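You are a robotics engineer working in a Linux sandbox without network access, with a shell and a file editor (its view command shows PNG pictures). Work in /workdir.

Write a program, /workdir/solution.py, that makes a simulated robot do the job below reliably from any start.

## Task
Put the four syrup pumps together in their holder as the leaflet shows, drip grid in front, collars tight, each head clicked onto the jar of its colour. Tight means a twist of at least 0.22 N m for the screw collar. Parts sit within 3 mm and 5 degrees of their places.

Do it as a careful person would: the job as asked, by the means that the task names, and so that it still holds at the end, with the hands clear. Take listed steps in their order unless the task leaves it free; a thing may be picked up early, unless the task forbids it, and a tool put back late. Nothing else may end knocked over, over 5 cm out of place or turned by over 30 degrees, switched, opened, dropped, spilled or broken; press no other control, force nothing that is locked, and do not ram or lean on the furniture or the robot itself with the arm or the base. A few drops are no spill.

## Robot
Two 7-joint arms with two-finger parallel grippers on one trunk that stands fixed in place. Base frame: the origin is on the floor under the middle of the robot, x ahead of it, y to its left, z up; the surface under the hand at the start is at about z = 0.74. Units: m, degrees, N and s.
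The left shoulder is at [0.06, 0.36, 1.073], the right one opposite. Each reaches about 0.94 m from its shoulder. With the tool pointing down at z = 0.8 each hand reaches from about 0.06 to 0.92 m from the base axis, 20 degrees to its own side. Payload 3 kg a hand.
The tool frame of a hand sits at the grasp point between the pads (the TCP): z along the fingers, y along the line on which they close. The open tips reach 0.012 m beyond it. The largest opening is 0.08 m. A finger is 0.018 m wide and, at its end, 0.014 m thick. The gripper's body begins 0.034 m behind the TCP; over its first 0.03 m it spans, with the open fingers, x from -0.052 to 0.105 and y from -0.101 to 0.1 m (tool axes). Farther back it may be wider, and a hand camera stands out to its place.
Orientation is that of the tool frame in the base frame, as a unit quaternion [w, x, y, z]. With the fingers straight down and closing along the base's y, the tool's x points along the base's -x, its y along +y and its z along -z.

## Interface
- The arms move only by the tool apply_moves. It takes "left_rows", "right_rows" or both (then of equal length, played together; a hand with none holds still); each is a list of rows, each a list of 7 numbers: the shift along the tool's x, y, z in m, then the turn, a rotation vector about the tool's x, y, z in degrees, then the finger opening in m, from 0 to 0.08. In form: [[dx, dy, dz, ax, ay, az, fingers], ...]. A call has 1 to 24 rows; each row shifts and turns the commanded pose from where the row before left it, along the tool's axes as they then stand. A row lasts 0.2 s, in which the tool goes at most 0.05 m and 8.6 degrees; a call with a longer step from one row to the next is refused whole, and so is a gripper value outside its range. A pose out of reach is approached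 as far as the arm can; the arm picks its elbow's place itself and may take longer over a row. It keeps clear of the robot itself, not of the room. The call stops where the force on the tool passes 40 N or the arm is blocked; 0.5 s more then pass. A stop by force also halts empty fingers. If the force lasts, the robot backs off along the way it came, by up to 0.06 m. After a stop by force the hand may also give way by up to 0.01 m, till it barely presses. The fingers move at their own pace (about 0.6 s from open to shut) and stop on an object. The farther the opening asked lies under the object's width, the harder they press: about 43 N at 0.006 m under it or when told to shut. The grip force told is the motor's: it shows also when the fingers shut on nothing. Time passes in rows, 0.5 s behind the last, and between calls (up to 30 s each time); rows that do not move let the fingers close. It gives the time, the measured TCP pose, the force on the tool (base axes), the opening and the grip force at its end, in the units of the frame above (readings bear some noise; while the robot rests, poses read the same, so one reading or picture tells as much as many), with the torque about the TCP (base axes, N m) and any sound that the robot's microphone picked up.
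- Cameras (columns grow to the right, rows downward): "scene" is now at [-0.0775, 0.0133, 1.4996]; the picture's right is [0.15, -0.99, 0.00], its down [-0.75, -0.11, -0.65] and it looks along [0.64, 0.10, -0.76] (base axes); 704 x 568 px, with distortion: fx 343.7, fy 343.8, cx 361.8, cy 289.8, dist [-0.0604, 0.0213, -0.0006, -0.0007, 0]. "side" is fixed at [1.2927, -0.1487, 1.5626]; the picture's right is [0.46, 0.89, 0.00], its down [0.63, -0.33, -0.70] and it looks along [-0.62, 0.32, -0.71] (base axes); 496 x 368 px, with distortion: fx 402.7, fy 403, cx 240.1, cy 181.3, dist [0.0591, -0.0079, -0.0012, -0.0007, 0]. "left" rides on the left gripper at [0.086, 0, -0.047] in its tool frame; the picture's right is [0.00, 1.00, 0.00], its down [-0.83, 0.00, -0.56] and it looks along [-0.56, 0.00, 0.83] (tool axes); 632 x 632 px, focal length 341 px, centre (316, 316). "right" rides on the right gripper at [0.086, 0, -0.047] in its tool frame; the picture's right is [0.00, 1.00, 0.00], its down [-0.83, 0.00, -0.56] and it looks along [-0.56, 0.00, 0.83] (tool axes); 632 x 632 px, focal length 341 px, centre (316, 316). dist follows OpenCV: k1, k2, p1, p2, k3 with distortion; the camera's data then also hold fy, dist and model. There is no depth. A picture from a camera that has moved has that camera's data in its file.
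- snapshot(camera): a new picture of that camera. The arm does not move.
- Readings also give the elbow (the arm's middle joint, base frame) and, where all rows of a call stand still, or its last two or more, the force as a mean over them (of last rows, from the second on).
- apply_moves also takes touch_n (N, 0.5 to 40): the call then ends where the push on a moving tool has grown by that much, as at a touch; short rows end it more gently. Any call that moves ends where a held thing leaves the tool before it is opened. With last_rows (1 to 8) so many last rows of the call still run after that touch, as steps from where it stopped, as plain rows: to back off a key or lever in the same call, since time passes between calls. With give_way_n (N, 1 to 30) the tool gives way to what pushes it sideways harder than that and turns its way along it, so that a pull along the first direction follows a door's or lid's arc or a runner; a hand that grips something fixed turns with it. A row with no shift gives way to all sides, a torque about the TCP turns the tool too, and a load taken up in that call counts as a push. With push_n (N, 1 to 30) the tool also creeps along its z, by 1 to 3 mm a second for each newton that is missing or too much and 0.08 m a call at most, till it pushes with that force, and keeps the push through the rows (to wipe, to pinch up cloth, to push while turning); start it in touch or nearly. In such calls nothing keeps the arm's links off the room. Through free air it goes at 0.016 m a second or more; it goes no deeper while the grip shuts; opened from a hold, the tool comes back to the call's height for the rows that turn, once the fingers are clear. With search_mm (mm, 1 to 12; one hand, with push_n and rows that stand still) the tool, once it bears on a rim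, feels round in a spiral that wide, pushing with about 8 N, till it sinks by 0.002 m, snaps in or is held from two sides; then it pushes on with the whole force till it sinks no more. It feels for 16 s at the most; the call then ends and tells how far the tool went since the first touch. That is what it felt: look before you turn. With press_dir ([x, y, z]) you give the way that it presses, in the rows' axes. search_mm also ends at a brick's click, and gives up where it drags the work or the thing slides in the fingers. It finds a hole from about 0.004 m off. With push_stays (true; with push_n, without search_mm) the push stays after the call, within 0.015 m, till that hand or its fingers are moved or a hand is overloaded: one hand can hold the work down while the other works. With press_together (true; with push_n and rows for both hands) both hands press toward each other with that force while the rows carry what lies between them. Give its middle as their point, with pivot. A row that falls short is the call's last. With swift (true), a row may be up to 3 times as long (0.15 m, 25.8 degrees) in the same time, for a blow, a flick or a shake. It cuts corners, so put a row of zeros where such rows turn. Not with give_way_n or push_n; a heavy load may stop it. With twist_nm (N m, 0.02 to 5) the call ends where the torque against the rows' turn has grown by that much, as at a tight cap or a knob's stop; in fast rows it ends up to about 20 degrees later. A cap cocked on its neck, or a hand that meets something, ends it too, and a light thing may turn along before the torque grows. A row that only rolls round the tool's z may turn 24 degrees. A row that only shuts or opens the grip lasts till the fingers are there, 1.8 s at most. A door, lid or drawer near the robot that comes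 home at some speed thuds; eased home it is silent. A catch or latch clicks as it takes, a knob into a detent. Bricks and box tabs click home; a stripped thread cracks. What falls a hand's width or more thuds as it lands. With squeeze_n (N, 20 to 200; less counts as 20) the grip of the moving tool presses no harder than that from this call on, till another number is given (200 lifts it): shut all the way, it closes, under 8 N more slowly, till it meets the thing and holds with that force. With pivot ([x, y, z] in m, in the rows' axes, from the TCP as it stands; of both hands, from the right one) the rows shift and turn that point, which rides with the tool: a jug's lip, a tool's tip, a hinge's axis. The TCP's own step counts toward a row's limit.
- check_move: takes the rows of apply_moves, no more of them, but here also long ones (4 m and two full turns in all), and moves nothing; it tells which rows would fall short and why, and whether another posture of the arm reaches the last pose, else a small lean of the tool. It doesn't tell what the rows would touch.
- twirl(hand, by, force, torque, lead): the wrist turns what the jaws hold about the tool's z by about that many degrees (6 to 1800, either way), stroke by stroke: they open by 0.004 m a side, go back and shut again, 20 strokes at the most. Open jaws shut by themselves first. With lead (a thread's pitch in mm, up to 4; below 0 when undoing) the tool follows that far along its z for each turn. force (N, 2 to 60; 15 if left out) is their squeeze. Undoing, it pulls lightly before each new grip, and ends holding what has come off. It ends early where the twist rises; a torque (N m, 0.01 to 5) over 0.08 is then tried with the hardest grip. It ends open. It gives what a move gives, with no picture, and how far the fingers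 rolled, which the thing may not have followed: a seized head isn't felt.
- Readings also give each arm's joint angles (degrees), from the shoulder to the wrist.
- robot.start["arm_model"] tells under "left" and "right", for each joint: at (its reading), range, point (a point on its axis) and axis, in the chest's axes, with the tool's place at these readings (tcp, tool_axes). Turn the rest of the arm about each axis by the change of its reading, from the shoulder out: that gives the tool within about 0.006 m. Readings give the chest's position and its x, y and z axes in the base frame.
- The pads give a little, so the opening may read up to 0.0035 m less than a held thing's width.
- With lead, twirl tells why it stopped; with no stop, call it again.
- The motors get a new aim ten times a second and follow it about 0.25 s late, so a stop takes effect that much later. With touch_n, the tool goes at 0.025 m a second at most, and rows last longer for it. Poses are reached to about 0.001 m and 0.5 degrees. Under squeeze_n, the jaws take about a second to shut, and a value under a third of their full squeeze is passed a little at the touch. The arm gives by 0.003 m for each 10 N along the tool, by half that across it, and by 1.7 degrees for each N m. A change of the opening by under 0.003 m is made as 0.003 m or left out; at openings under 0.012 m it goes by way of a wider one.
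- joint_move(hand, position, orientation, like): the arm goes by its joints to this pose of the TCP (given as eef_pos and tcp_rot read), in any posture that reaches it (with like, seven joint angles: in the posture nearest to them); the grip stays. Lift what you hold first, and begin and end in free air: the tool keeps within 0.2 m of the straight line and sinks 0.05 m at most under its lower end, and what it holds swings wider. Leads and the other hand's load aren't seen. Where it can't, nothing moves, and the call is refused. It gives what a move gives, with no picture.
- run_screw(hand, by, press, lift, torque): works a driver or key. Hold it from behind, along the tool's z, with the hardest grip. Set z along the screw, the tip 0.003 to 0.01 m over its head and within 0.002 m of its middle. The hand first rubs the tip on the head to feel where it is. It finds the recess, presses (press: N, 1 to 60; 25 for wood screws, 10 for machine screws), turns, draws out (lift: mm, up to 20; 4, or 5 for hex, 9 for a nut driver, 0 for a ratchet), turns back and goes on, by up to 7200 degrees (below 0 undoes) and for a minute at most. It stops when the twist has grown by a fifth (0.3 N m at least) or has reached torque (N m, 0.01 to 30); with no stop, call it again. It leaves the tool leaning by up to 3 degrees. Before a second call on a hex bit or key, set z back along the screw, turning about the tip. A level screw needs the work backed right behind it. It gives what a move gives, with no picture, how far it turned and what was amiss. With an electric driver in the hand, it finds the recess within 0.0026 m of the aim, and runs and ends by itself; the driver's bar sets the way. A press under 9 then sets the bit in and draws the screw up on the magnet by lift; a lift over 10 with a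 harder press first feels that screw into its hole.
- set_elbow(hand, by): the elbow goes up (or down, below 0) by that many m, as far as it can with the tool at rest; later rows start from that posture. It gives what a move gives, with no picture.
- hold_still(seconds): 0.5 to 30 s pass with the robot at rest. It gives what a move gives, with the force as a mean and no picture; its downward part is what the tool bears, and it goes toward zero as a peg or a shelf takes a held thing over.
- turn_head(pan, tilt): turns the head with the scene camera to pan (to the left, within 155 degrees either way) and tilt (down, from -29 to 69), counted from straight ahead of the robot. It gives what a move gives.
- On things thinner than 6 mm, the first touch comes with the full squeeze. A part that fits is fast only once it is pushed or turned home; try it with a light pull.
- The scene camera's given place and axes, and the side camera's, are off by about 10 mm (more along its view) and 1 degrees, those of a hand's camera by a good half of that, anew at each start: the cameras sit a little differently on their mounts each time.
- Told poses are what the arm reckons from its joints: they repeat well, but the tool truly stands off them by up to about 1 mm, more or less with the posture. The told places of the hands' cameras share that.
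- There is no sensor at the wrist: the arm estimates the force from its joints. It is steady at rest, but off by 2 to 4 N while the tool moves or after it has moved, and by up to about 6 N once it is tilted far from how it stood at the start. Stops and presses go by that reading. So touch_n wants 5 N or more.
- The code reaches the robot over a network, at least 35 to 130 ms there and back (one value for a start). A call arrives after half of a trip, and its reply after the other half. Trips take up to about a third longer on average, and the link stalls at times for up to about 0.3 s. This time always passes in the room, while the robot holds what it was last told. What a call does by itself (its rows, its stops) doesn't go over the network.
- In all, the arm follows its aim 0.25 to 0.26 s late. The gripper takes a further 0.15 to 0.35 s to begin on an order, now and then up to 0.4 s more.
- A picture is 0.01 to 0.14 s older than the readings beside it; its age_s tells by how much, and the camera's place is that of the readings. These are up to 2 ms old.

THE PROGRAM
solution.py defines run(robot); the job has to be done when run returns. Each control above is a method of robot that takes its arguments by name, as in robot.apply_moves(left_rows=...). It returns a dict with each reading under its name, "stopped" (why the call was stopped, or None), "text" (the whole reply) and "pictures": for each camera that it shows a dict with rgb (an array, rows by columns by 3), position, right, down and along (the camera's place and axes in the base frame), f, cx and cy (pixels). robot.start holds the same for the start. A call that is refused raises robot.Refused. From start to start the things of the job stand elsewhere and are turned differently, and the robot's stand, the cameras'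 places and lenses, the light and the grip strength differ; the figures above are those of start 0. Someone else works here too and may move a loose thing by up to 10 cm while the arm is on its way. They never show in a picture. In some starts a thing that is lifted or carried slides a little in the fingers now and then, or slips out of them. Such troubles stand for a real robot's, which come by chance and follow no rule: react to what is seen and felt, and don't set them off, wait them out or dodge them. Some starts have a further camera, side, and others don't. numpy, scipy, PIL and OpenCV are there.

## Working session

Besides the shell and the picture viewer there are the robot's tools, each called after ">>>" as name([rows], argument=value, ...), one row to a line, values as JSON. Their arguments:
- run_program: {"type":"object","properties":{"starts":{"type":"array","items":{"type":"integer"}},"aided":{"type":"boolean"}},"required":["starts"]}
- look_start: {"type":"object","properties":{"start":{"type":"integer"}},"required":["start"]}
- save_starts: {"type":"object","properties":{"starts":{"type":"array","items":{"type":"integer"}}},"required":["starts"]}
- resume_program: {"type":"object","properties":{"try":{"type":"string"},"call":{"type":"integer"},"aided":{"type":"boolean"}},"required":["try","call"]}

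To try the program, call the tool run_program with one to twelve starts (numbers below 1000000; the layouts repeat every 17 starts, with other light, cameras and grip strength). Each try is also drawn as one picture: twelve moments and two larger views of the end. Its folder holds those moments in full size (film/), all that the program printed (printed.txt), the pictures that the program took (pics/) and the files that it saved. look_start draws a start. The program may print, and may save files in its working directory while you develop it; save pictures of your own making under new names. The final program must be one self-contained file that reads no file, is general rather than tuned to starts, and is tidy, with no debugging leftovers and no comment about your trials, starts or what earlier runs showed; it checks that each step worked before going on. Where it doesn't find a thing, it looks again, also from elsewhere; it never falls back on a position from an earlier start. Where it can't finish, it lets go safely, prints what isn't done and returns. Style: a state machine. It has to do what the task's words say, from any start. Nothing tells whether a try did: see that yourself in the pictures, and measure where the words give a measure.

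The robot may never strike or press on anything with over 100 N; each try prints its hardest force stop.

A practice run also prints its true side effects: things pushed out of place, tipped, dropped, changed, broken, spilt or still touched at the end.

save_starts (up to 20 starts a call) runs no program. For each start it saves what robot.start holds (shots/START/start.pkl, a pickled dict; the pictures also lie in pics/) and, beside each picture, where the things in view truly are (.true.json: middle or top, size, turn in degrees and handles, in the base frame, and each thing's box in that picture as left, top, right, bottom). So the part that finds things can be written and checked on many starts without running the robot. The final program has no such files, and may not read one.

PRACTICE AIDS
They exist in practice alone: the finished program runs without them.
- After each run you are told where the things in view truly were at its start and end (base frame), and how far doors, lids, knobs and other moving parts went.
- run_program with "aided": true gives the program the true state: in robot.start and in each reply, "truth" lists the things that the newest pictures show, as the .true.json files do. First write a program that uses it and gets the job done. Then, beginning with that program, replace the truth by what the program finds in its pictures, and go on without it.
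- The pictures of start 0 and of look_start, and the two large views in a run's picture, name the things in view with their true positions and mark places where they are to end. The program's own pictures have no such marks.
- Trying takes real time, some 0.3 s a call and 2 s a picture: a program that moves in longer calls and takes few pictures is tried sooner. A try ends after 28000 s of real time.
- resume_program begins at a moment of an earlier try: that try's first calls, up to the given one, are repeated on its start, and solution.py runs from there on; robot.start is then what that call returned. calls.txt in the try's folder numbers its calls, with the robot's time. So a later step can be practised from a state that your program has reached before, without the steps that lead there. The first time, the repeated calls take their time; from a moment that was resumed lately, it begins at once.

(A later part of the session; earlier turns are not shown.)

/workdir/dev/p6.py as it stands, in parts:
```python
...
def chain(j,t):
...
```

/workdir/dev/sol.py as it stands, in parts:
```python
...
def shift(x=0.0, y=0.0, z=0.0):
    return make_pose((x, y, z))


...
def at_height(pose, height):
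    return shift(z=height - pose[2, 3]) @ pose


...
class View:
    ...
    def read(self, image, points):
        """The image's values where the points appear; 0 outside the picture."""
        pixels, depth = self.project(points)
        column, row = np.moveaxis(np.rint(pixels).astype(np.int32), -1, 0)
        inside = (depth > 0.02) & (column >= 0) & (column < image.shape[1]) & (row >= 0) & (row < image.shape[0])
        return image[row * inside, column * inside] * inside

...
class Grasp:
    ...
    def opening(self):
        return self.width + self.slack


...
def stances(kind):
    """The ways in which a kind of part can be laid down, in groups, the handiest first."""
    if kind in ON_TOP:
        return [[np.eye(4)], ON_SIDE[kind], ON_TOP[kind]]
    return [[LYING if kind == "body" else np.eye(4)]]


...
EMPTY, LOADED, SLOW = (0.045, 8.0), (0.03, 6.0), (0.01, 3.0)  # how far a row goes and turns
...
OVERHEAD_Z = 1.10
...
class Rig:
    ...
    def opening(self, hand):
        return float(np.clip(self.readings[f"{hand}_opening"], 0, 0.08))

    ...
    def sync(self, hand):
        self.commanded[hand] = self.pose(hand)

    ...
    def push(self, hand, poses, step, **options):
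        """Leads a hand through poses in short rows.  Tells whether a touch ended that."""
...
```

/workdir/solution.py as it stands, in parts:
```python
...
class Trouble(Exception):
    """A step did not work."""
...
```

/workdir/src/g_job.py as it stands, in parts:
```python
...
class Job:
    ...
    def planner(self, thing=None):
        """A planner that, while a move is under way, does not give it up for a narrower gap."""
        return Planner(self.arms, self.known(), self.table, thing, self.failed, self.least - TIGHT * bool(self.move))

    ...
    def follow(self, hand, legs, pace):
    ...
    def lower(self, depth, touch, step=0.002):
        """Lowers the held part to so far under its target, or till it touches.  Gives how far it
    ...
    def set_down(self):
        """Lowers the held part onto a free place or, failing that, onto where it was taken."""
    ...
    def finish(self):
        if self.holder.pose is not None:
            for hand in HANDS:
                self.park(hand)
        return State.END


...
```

```bash
cd /workdir/src; sed -n '/    def clings/,/^    def carry(self)/p' g_job.py; sed -n '/^    def release/,$p' g_job.py
```

```text
    def clings(self, view):
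        """Whether the part that was let go has come along with one of the fingers."""
        thing, grasp = self.move.thing, self.move.grasp
        poses = [view.tool @ shift(y=side * (view.opening - grasp.width) / 2) @ inverse(grasp.pose) for side in (-1, 1)]
        fits = [fit_outline(thing, pose, [view], self.known(thing), (0.002, 0.002, 0.002, 2, 2, 2)) for pose in poses]
        return any(fit.quality > 0.5 and fit.count > 20 for fit in fits)

    # ------------------------------------------------------------ moving

    def travel(self, hand, end, opening):
        """Brings an empty hand to a pose: at once, or straightened up in between, or by way of its parking place."""
        planner, start = self.planner(), self.rig.pose(hand)
        straight = [self.arms[hand].within_reach(erect(pose), OVERHEAD_Z - 0.1) for pose in (start, end)]
        for stops in ([], straight, [straight[0], mirrored(hand, *PARK)]):
            ways = [planner.way(hand, a, b, opening) for a, b in itertools.pairwise([start, *stops, end])]
            if all(ways):
                self.rig.fingers[hand] = opening
                for legs in ways:
                    self.follow(hand, legs, EMPTY)
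                return
        raise Trouble(f"the {hand} hand has no free way")

    def bring(self, end, opening):
        """Brings the loaded hand to a pose.  Tells whether there is a free way."""
        move = self.move
        legs = self.planner(move.thing).way(move.hand, self.rig.pose(move.hand), end, opening, move.grasp)
        self.follow(move.hand, legs or [], LOADED)
        return bool(legs)

    def follow(self, hand, legs, pace):
        for leg in legs:
            if not alike(leg[0], leg[-1], 0.001, 0.5):
                self.rig.follow(hand, leg[1:], pace)
                postures = np.array([self.posture(hand), self.rig.joints(hand)])
                planned, actual = self.arms[hand].forward(postures)[2][:, 3, 2]  # the elbow's heights
                if planned - actual > 0.012 and leg is not legs[0]:
                    self.rig.raise_elbow(hand, planned - actual)

    def park(self, hand):
        place = mirrored(hand, *PARK)
        if distance(self.rig.pose(hand), place) > 0.01:
            self.travel(hand, place, self.rig.fingers[hand])
            if self.drift(hand) > 20:
                self.rig.take_posture(hand, self.posture(hand))

    def step_aside(self, hand):
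        """Takes a hand off what the other one holds."""
        self.rig.grip(hand, 0.08)
        self.rig.follow(hand, [self.rig.pose(hand) @ STAND_OFF], SLOW)
        self.park(hand)

    def posture(self, hand):
        return self.arms[hand].solve(self.rig.pose(hand)[None])[0][0]

    def drift(self, hand):
        """How far an arm's shoulder has wandered from the posture that the planner reckons with."""
        return math.degrees(abs(self.posture(hand) - self.rig.joints(hand))[:3].max())

    def go_over(self):
        """Brings the hand over the thing of its move, with the other hand out of the way."""
        self.inspected = False
        self.park(OTHER[self.move.hand])
        if self.drift(self.move.hand) > 50:
            self.park(self.move.hand)
        self.travel(self.move.hand, self.move.poses[-1], self.move.opening)

    def close_in(self):
        """Comes down to just above a loose thing, looking on the way.  Tells whether the move
        still suits it, and gets less particular where the looks keep disagreeing."""
        move, thing = self.move, self.move.thing
        planned = thing.pose
        self.go_over()
        for last in (False, True):
            before, (view,) = thing.pose, self.rig.look(move.hand)
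            if not self.sight(thing, view) and (not last or bare_share(view, thing, self.known(thing)) > 0.4):
                raise Trouble(f"the {thing.name} is no longer where it was")
            self.watch(view, thing)
            off = np.linalg.norm(apply(thing.pose - planned, thing.shape.corners), axis=1).max()
            if off > 0.004 * max(1, self.replans):
                self.replans += 1
                return False
            move.poses = [thing.pose @ inverse(before) @ pose for pose in move.poses]
            if not last:
                self.descend(move.poses[-2])
        self.replans = 0
        return True

    def take_hold(self):
        """Shuts the fingers, at first only a little too far, in case one of them meets something fixed."""
        self.rig.grip(self.move.hand, max(0, self.move.grasp.width - 0.008))
        self.check_grip()
        self.loaded, self.rig.fingers[self.move.hand] = True, 0

    def descend(self, pose):
        """Lowers the open hand by feel."""
        hand = self.move.hand
        self.rig.sync(hand)
        if self.rig.push(hand, [pose], 0.004, touch_n=8) and distance(self.rig.pose(hand), pose) > 0.003:
            raise Trouble("the fingers met something")

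    def lower(self, depth, touch, step=0.002):
        """Lowers the held part to so far under its target, or till it touches.  Gives how far it
        then is above the target."""
        hand, tool = self.move.hand, self.placing.home
        self.rig.sync(hand)
        level = shift(z=max(-depth, self.rig.pose(hand)[2, 3] - tool[2, 3] - step)) @ tool
        self.rig.push(hand, [level, shift(z=-depth) @ tool], step, touch_n=touch)
        return self.rig.pose(hand)[2, 3] - tool[2, 3]

    def withdraw(self):
        """Lifts the open hand off a thing, to where it can look at it."""
        hand = self.move.hand
        self.rig.sync(hand)
        tool = self.rig.pose(hand)
        under_spout = self.move.thing.kind == "head" and self.move.grasp and not self.move.grasp.fitting
        clear = tool @ shift(z=-0.035) if under_spout else raised(tool, 0.03)
        self.rig.follow(hand, [clear, self.arms[hand].within_reach(clear, hover(tool)[2, 3])], SLOW)

    def touch_top(self, depth):
        """Sets the fingertips on the thing.  Gives how much higher than expected that happens."""
        hand, tool = self.move.hand, self.move.poses[0]
        self.descend(shift(z=0.016) @ tool)
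        self.rig.push(hand, [shift(z=-depth) @ tool], 0.001, touch_n=6)
        return self.rig.pose(hand)[2, 3] - tool[2, 3]

    def drag(self, shifts):
        """Presses the fingertips on the thing under them and moves them through level shifts."""
        hand = self.move.hand
        pressed = shift(z=-0.003) @ self.rig.pose(hand)
        self.rig.push(hand, [pressed, *(shift(*by) @ pressed for by in shifts)], 0.0015, touch_n=20)

    # ------------------------------------------------------------ the states

    def survey(self):
        self.surveys += 1
        if self.surveys > MOST_SURVEYS:
            return State.FINISH
        if self.holder.pose is not None:
            for hand in HANDS:
                self.park(hand)
        views = []
        for offset in (0, 0.05, 0.1):
            views += self.rig.survey(offset)
            self.calibrated = self.calibrated or calibrate(views, self.rig.cameras) < 1.5
            self.locate(views)
            if self.calibrated and all(thing.pose is not None for thing in self.things if thing.kind != "stand"):
                break
        self.inspected = True
        return State.FINISH if self.holder.pose is None else State.CHOOSE

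    def choose(self):
        self.move = self.placing = None
        self.moves, self.misses = self.moves + 1, 0
        if self.moves > MOST_MOVES:
            return State.FINISH
        for thing in self.unfastened():
            return self.choose_fastening(thing)
        for head in self.askew() if self.turns < 6 else ():
            seat = self.seats[head], self.seat_of(head)
            for self.move, self.placing in self.planner(head).direct(head.pose, [seat]):
                return State.SWIVEL
        kind = next((kind for kind in STEPS if self.loose(kind)), None)
        if kind is None:
            return State.FINISH if self.inspected else State.SURVEY
        waiting = [thing for step in STEPS[STEPS.index(kind):] for thing in self.loose(step) if thing.pose is not None]
        parts = [thing for thing in waiting if thing.kind == kind]
        blocking = [thing for thing in waiting if self.in_the_way(thing, kind)]
        transfer = self.direct(thing for thing in blocking if thing in parts) or self.relay(blocking)
        if not transfer and kind == "grid" and parts and lean(parts[0].pose) > 45:
            found = itertools.islice(self.planner(parts[0]).handovers(self.free_seats(parts[0])), 4)
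            for self.move, self.taking, self.placing in sorted(found, key=lambda moves: moves[0].cost + moves[2].cost):
                return State.PICK
        elif not transfer:
            transfer = self.direct(parts)
            cost = transfer[1].cost if transfer else math.inf
            if kind == "grid" and parts and self.slides < 3 and cost > 5:
                for move in self.planner(parts[0]).slides(self.free_seats(parts[0])):
                    if move.cost < cost - 1:
                        self.move = move
                        return State.SLIDE
        transfer = transfer or self.relay(parts)
        if not transfer and parts and self.least > -TIGHT:
            self.least -= TIGHT
            return State.CHOOSE
        if not transfer:
            print(f"No {kind} can be taken.")
            return State.FINISH if self.inspected else State.SURVEY
        self.move, self.placing = transfer
        return State.PICK

    def direct(self, things):
        """The easiest transfer that brings one of the things to its seat."""
        found = [next(self.planner(thing).direct(thing.pose, self.free_seats(thing)), None) for thing in things]
        return min(filter(None, found), key=lambda pair: pair[1].cost, default=None)

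    def relay(self, things):
        """A transfer that lays one of the things in a free place."""
        for thing in things:
            planner, seats = self.planner(thing), self.free_seats(thing)
            found = list(itertools.islice(planner.relays(planner.holds(thing.pose, False), seats), 1))
            if thing.kind == "body" and not (found and found[0][0].cost < 3):
                found += itertools.islice(planner.relays(planner.pinches(), seats), 1)
            if found:
                return min(found, key=lambda pair: pair[0].cost)
        return None

    def choose_fastening(self, thing):
        planner, pose = self.planner(thing), self.seat_of(thing)
        state = {"grid": State.SETTLE, "collar": State.TIGHTEN, "head": State.CLICK}[thing.kind]
        for self.move in planner.twists(pose) if state is State.TIGHTEN else planner.presses(pose):
            return state
        raise Trouble(f"no hand gets at the {thing.name}")

    def pick(self):
        move = self.move
        if not self.close_in():
            return State.CHOOSE
        self.descend(move.poses[0])
        self.take_hold()
        self.rig.follow(move.hand, [move.poses[1]], SLOW)
        self.check_load()
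        return State.CARRY if self.placing.hand == move.hand else State.HAND_OVER

    def hand_over(self):
        giving, taking, grid = self.move, self.taking, self.move.thing
        grid.pose = taking.poses[0] @ inverse(taking.grasp.pose)
        if not self.bring(grid.pose @ giving.grasp.pose, giving.opening):
            raise Trouble("the grid cannot be held out")
        self.check_grip()
        self.travel(taking.hand, taking.poses[-1], taking.opening)
        self.rig.push(taking.hand, taking.poses[:1], 0.004, touch_n=8)
        self.rig.grip(taking.hand, 0)
        taken = abs(self.rig.opening(taking.hand) - taking.grasp.width) < 0.004
        self.move = taking if taken else giving
        self.step_aside(OTHER[self.move.hand])
        if not taken:
            raise Trouble("the other hand gets no hold of the grid")
        return State.CARRY

    def carry(self):
    def release(self):
        placing, thing, hand = self.placing, self.move.thing, self.move.hand
        widest = self.planner(thing).widest(self.rig.pose(hand), placing.opening)
        self.rig.grip(hand, widest if placing.seat else placing.opening)
        self.loaded, self.least, thing.pose = False, TIGHT, placing.target
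        if placing.seat:
            self.seats[thing] = placing.seat
        self.withdraw()
        view, = self.rig.look(hand)
        if self.sits(thing, [view]) if placing.seat else self.sight(thing, view):
            return State.CHOOSE
        if self.misses > 3 or not self.clings(view):
            raise Trouble(f"the {thing.name} is not where it was put")
        self.misses += 1
        self.seats.pop(thing, None)
        self.take_hold()
        return State.AIM

    def slide(self):
        """Drags the grid over the table, to where the fingers get round it."""
        move, thing = self.move, self.move.thing
        if not self.close_in():
            return State.CHOOSE
        self.slides += 1
        if abs(self.touch_top(0.004)) > 0.003:
            raise Trouble("the grid's top is not felt")
        way = (move.poses[1] - move.poses[0])[:3, 3]
        self.drag([way])
        self.withdraw()
        view, = self.rig.look(move.hand)
        thing.pose = max((fit_loose(thing, shift(*share * way) @ thing.pose, [view], self.known(thing))
                          for share in np.linspace(0, 1, 6)), key=quality_of).pose
        return State.CHOOSE

    def settle(self):
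        """Feels whether the grid is down in its tray, and rubs it in where it rests on a rim.  The
        block stops it at the back, so the strokes lead there and only a part of the way forward."""
        grid, hand, (front, along) = self.move.thing, self.move.hand, self.holder.pose[:3, :2].T
        seat = self.seat_pose("grid", "tray")
        home = (seat - grid.pose)[:3, 3] @ along
        self.go_over()
        for stroke in (0.004, 0.008, 0.016, 0.006, 0):
            if self.touch_top(0.003) < 0.002:
                self.fast.add(grid)
                grid.pose = seat
                self.withdraw()
                return State.CHOOSE
            if stroke:
                self.drag([(home + side * stroke) * along - back * front
                           for side in (0, 1, -1, 0) for back in (0.003, 0.01, 0.003)])
                self.rig.follow(hand, [shift(z=0.008) @ self.rig.pose(hand)], SLOW)
                self.rig.follow(hand, [shift(z=0.018) @ self.move.poses[0]], SLOW)
                home = 0
        del self.seats[grid]
        grid.pose = None
        raise Trouble("the grid does not go down into its tray")

    def tighten(self):
        move, collar = self.move, self.move.thing
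        lowest, rolled, tight = move.poses[0][2, 3] - 0.0045, 0, False
        self.go_over()
        self.descend(move.poses[0])
        while not tight and rolled < 2000:
            lead = float(np.clip(1000 * (self.rig.pose(move.hand)[2, 3] - lowest), 0.01, 3))
            more, tight = self.rig.twirl(move.hand, 360, lead, TORQUE if rolled < 1400 else LEAST_TORQUE)
            rolled += max(more, 60)
        self.withdraw()
        if tight:
            self.fast.add(collar)
            collar.pose = shift(z=-THREAD) @ self.seat_of(collar)
        if not self.sits(collar, self.rig.look(move.hand)) or collar not in self.fast:
            raise Trouble("the collar is not down and tight")
        return State.CHOOSE

    def click(self):
        """Presses on a head with the shut fingers: lightly to set it straight, or hard if it has yet to click."""
        move, head = self.move, self.move.thing
        self.go_over()
        self.touch_top(0.002)
        self.rig.press(move.hand, 15 if head in self.clicked else 30)
        self.clicked.discard(head)
        self.withdraw()
        self.fast.add(head)
        if not self.sits(head, self.rig.look(move.hand)) or head not in self.fast:
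            raise Trouble(f"the {head.name} does not click")
        return State.CHOOSE

    def swivel(self):
        """Turns a head on its stem till the spout points to the front."""
        move, self.turns = self.move, self.turns + 1
        self.go_over()
        self.descend(move.poses[0])
        self.rig.grip(move.hand, move.grasp.width - 0.004)
        turned = make_pose(move.poses[0][:3, 3], self.placing.home[:3, :3])
        self.rig.push(move.hand, [turned], 0.002, twist_nm=LEAST_TORQUE)
        return State.RELEASE

    def recover(self):
        """Sets down what the hand still holds, frees the hand and looks at everything anew."""
        move, loaded, self.loaded = self.move, self.loaded, False
        if move:
            self.failed.append(move)
            if loaded:
                self.rig.grip(move.hand, 0)
                if self.rig.opening(move.hand) > 0.001:
                    self.set_down()
                move.thing.pose = None
            self.rig.grip(move.hand, max(move.opening, self.rig.opening(move.hand) + 0.008))
            if self.rig.pose(move.hand)[2, 3] < move.poses[-1][2, 3] + 0.1:
                self.withdraw()
            self.move = None
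        return State.SURVEY

    def set_down(self):
        """Lowers the held part onto a free place or, failing that, onto where it was taken."""
        move, hand = self.move, self.move.hand
        self.rig.follow(hand, [shift(z=0.03) @ self.rig.pose(hand)], SLOW)
        sag = 0.025 * (abs(self.rig.opening(hand) - move.grasp.width) > 0.004)  # it has slid on to a thinner place
        move.grasp = replace(move.grasp, pose=move.grasp.pose @ shift(*sag * self.rig.pose(hand)[2, :3]))
        patches = (itertools.islice(self.planner(move.thing).patches(move.thing.middle, stance), 8)
                   for stance in stances(move.thing.kind))
        if any(map(self.carry_to, itertools.chain.from_iterable(patches))):
            self.lower(0.002 + sag - self.placing.drop, 6)
        else:
            self.rig.follow(hand, [at_height(self.rig.pose(hand), OVERHEAD_Z - 0.1)], LOADED)
            self.rig.follow(hand, [at_height(move.poses[0], OVERHEAD_Z - 0.1)], LOADED)
            self.rig.push(hand, [move.poses[0]], 0.004, touch_n=6)

    def finish(self):
        if self.holder.pose is not None:
            for hand in HANDS:
                self.park(hand)
        return State.END


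def run(robot):
    Job(robot).run()
```

```bash
cd /workdir/dev; grep -l "^recover:" ../runs/04*/printed.txt | head; cat > /tmp/e.py <<'E'
from ed import *
import re
p='/workdir/src/g_job.py'; s=open(p).read()
a=s.index('    def set_down(self):'); b=s.index('    def finish(self):')
s=s[:a]+'''    def set_down(self):
        """Lowers the held part onto a free place or, failing that, onto where it was taken or
        straight down from where the hand has got to."""
        move, hand = self.move, self.move.hand
        with contextlib.suppress(Trouble):
            self.rig.follow(hand, [shift(z=0.03) @ self.rig.pose(hand)], SLOW)
            sag = 0.025 * (abs(self.rig.opening(hand) - move.grasp.width) > 0.004)  # it has slid to a thinner place
            move.grasp = replace(move.grasp, pose=move.grasp.pose @ shift(*sag * self.rig.pose(hand)[2, :3]))
            patches = (itertools.islice(self.planner(move.thing).patches(move.thing.middle, stance), 8)
                       for stance in stances(move.thing.kind))
            if any(map(self.carry_to, itertools.chain.from_iterable(patches))):
                self.lower(0.002 + sag - self.placing.drop, 6)
                return
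            for pose in (self.rig.pose(hand), move.poses[0]):
                self.rig.follow(hand, [at_height(pose, OVERHEAD_Z - 0.1)], LOADED)
        self.rig.sync(hand)
        self.rig.push(hand, [at_height(self.rig.pose(hand), move.poses[0][2, 3])], 0.004, touch_n=6)

'''+s[b:]
open(p,'w').write(s)
E
PYTHONPATH=.:$PYTHONPATH python /tmp/e.py; awk 'length>120' ../src/*.py; python unused.py; cat mk.py
```

```text
unused: []
undefined: set()
# mk.py [clean] | [run call state] [extra.py]
import sys,glob,pickle,base64,zlib
src=''.join(open(f).read() for f in sorted(glob.glob('/workdir/src/?_*.py'))); a=sys.argv[1:]
if a[:1]!=['clean']:
    src+=open('/workdir/dev/instr.py').read()
    if a and a[0][0].isdigit():
        r,_,st=a[0].partition('.'); d=glob.glob('/workdir/runs/%03d_start%s'%(int(r),st or '*'))[0]; S=pickle.load(open(d+'/states.pkl','rb'))
        src+='RESUME=(%d,%r,%r)\n'%(int(a[1]),a[2],base64.b64encode(zlib.compress(S[int(a[1]),a[2]])).decode()); a=a[3:]; print(d)
    for f in a: src+=open(f).read() if f.endswith('.py') else f+'\n'
open('/workdir/solution.py','w').write(src); compile(src,'s','exec')
```

```bash
cd /workdir/dev; cat > /tmp/h.py <<'E'
def HOOK(j):
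    c=j.carry_to
    def bad(t):
        if c(t): raise Trouble('forced failure')
        return False
    j.carry_to=bad
STOP=lambda s,n,r: n=='recover'
E
python mk.py 48.82 402 recover /tmp/h.py && python -c "import ast;ast.parse(open('/workdir/solution.py').read());print('ok')"
```

```text
/workdir/runs/048_start82
ok
```

>>> resume_program(try="runs/048_start82", call=402)

```text
start 82: the program ran to its end; ended at 774 s after 7 calls; force stops 0; side effects: none; picture: runs/049_start82/film.png
truly, at the start (base frame, m): drip grid middle [0.567, -0.082, 0.75], turned 93.0 degrees; strawberry syrup jar middle [0.487, -0.257, 0.792], turned 96.0 degrees; pump body middle [0.655, 0.181, 0.753], turned 112.0 degrees; pineapple syrup jar middle [0.569, -0.323, 0.792], turned 101.0 degrees; pump body middle [0.482, 0.217, 0.752], turned -173.0 degrees; mint syrup jar middle [0.42, -0.413, 0.792], turned 60.0 degrees; pump body middle [0.852, 0.31, 0.752], turned -162.0 degrees; grape syrup jar middle [0.594, -0.444, 0.792], turned 74.0 degrees; pump body middle [0.709, 0.092, 0.758], turned 172.0 degrees; screw collar middle [0.753, 0.21, 0.749], turned -35.0 degrees; red pump head middle [0.827, -0.348, 0.754], turned 97.0 degrees; screw collar middle [0.728, 0.328, 0.749], turned 104.0 degrees; yellow pump head middle [0.857, -0.505, 0.754], turned 83.0 degrees; screw collar middle [0.617, 0.452, 0.749], turned 173.0 degrees; green pump head middle [0.697, -0.329, 0.754], turned 63.0 degrees; screw collar middle [0.712, 0.411, 0.749], turned 97.0 degrees
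truly, at the end (base frame, m): drip grid middle [0.716, -0.051, 0.754], turned 90.0 degrees; strawberry syrup jar middle [0.646, -0.185, 0.796], turned 90.0 degrees; pump body middle [0.645, -0.185, 0.825], turned 80.0 degrees; pineapple syrup jar middle [0.645, -0.096, 0.796], turned 90.0 degrees; pump body middle [0.644, -0.006, 0.825], turned -89.0 degrees; mint syrup jar middle [0.644, -0.006, 0.796], turned 90.0 degrees; pump body middle [0.646, 0.085, 0.825], turned -64.0 degrees; grape syrup jar middle [0.645, 0.085, 0.796], turned 90.0 degrees; pump body middle [0.644, -0.095, 0.825], turned 169.0 degrees; screw collar middle [0.52, 0.08, 0.749], turned -36.0 degrees; red pump head middle [0.827, -0.348, 0.754], turned 97.0 degrees; screw collar middle [0.728, 0.328, 0.749], turned 104.0 degrees; yellow pump head middle [0.857, -0.505, 0.754], turned 83.0 degrees; screw collar middle [0.617, 0.452, 0.749], turned 173.0 degrees; green pump head middle [0.697, -0.329, 0.754], turned 63.0 degrees; screw collar middle [0.712, 0.411, 0.749], turned 97.0 degrees
dev stop
Not done: collar not fitted, collar not fitted, collar not fitted, collar not fitted, red head not fitted, yellow head not fitted, green head not fitted, purple head not fitted
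calls 409 t 774 real 18 cpu 2
```

```bash
cd /workdir/dev; python mk.py clean; python smoke.py 2>&1 | tail -5; cd ..; wc -l solution.py; grep -n "instrumentation\|pickle\|open(\|truth\|import time\|sleep" solution.py; rm -rf dev/src_run050; cp -r src dev/src_run050; md5sum solution.py
```

```text
pick: the body is no longer where it was
smoke ok
2250 solution.py
404560a5c45ea9808197452f644d9663  solution.py
```

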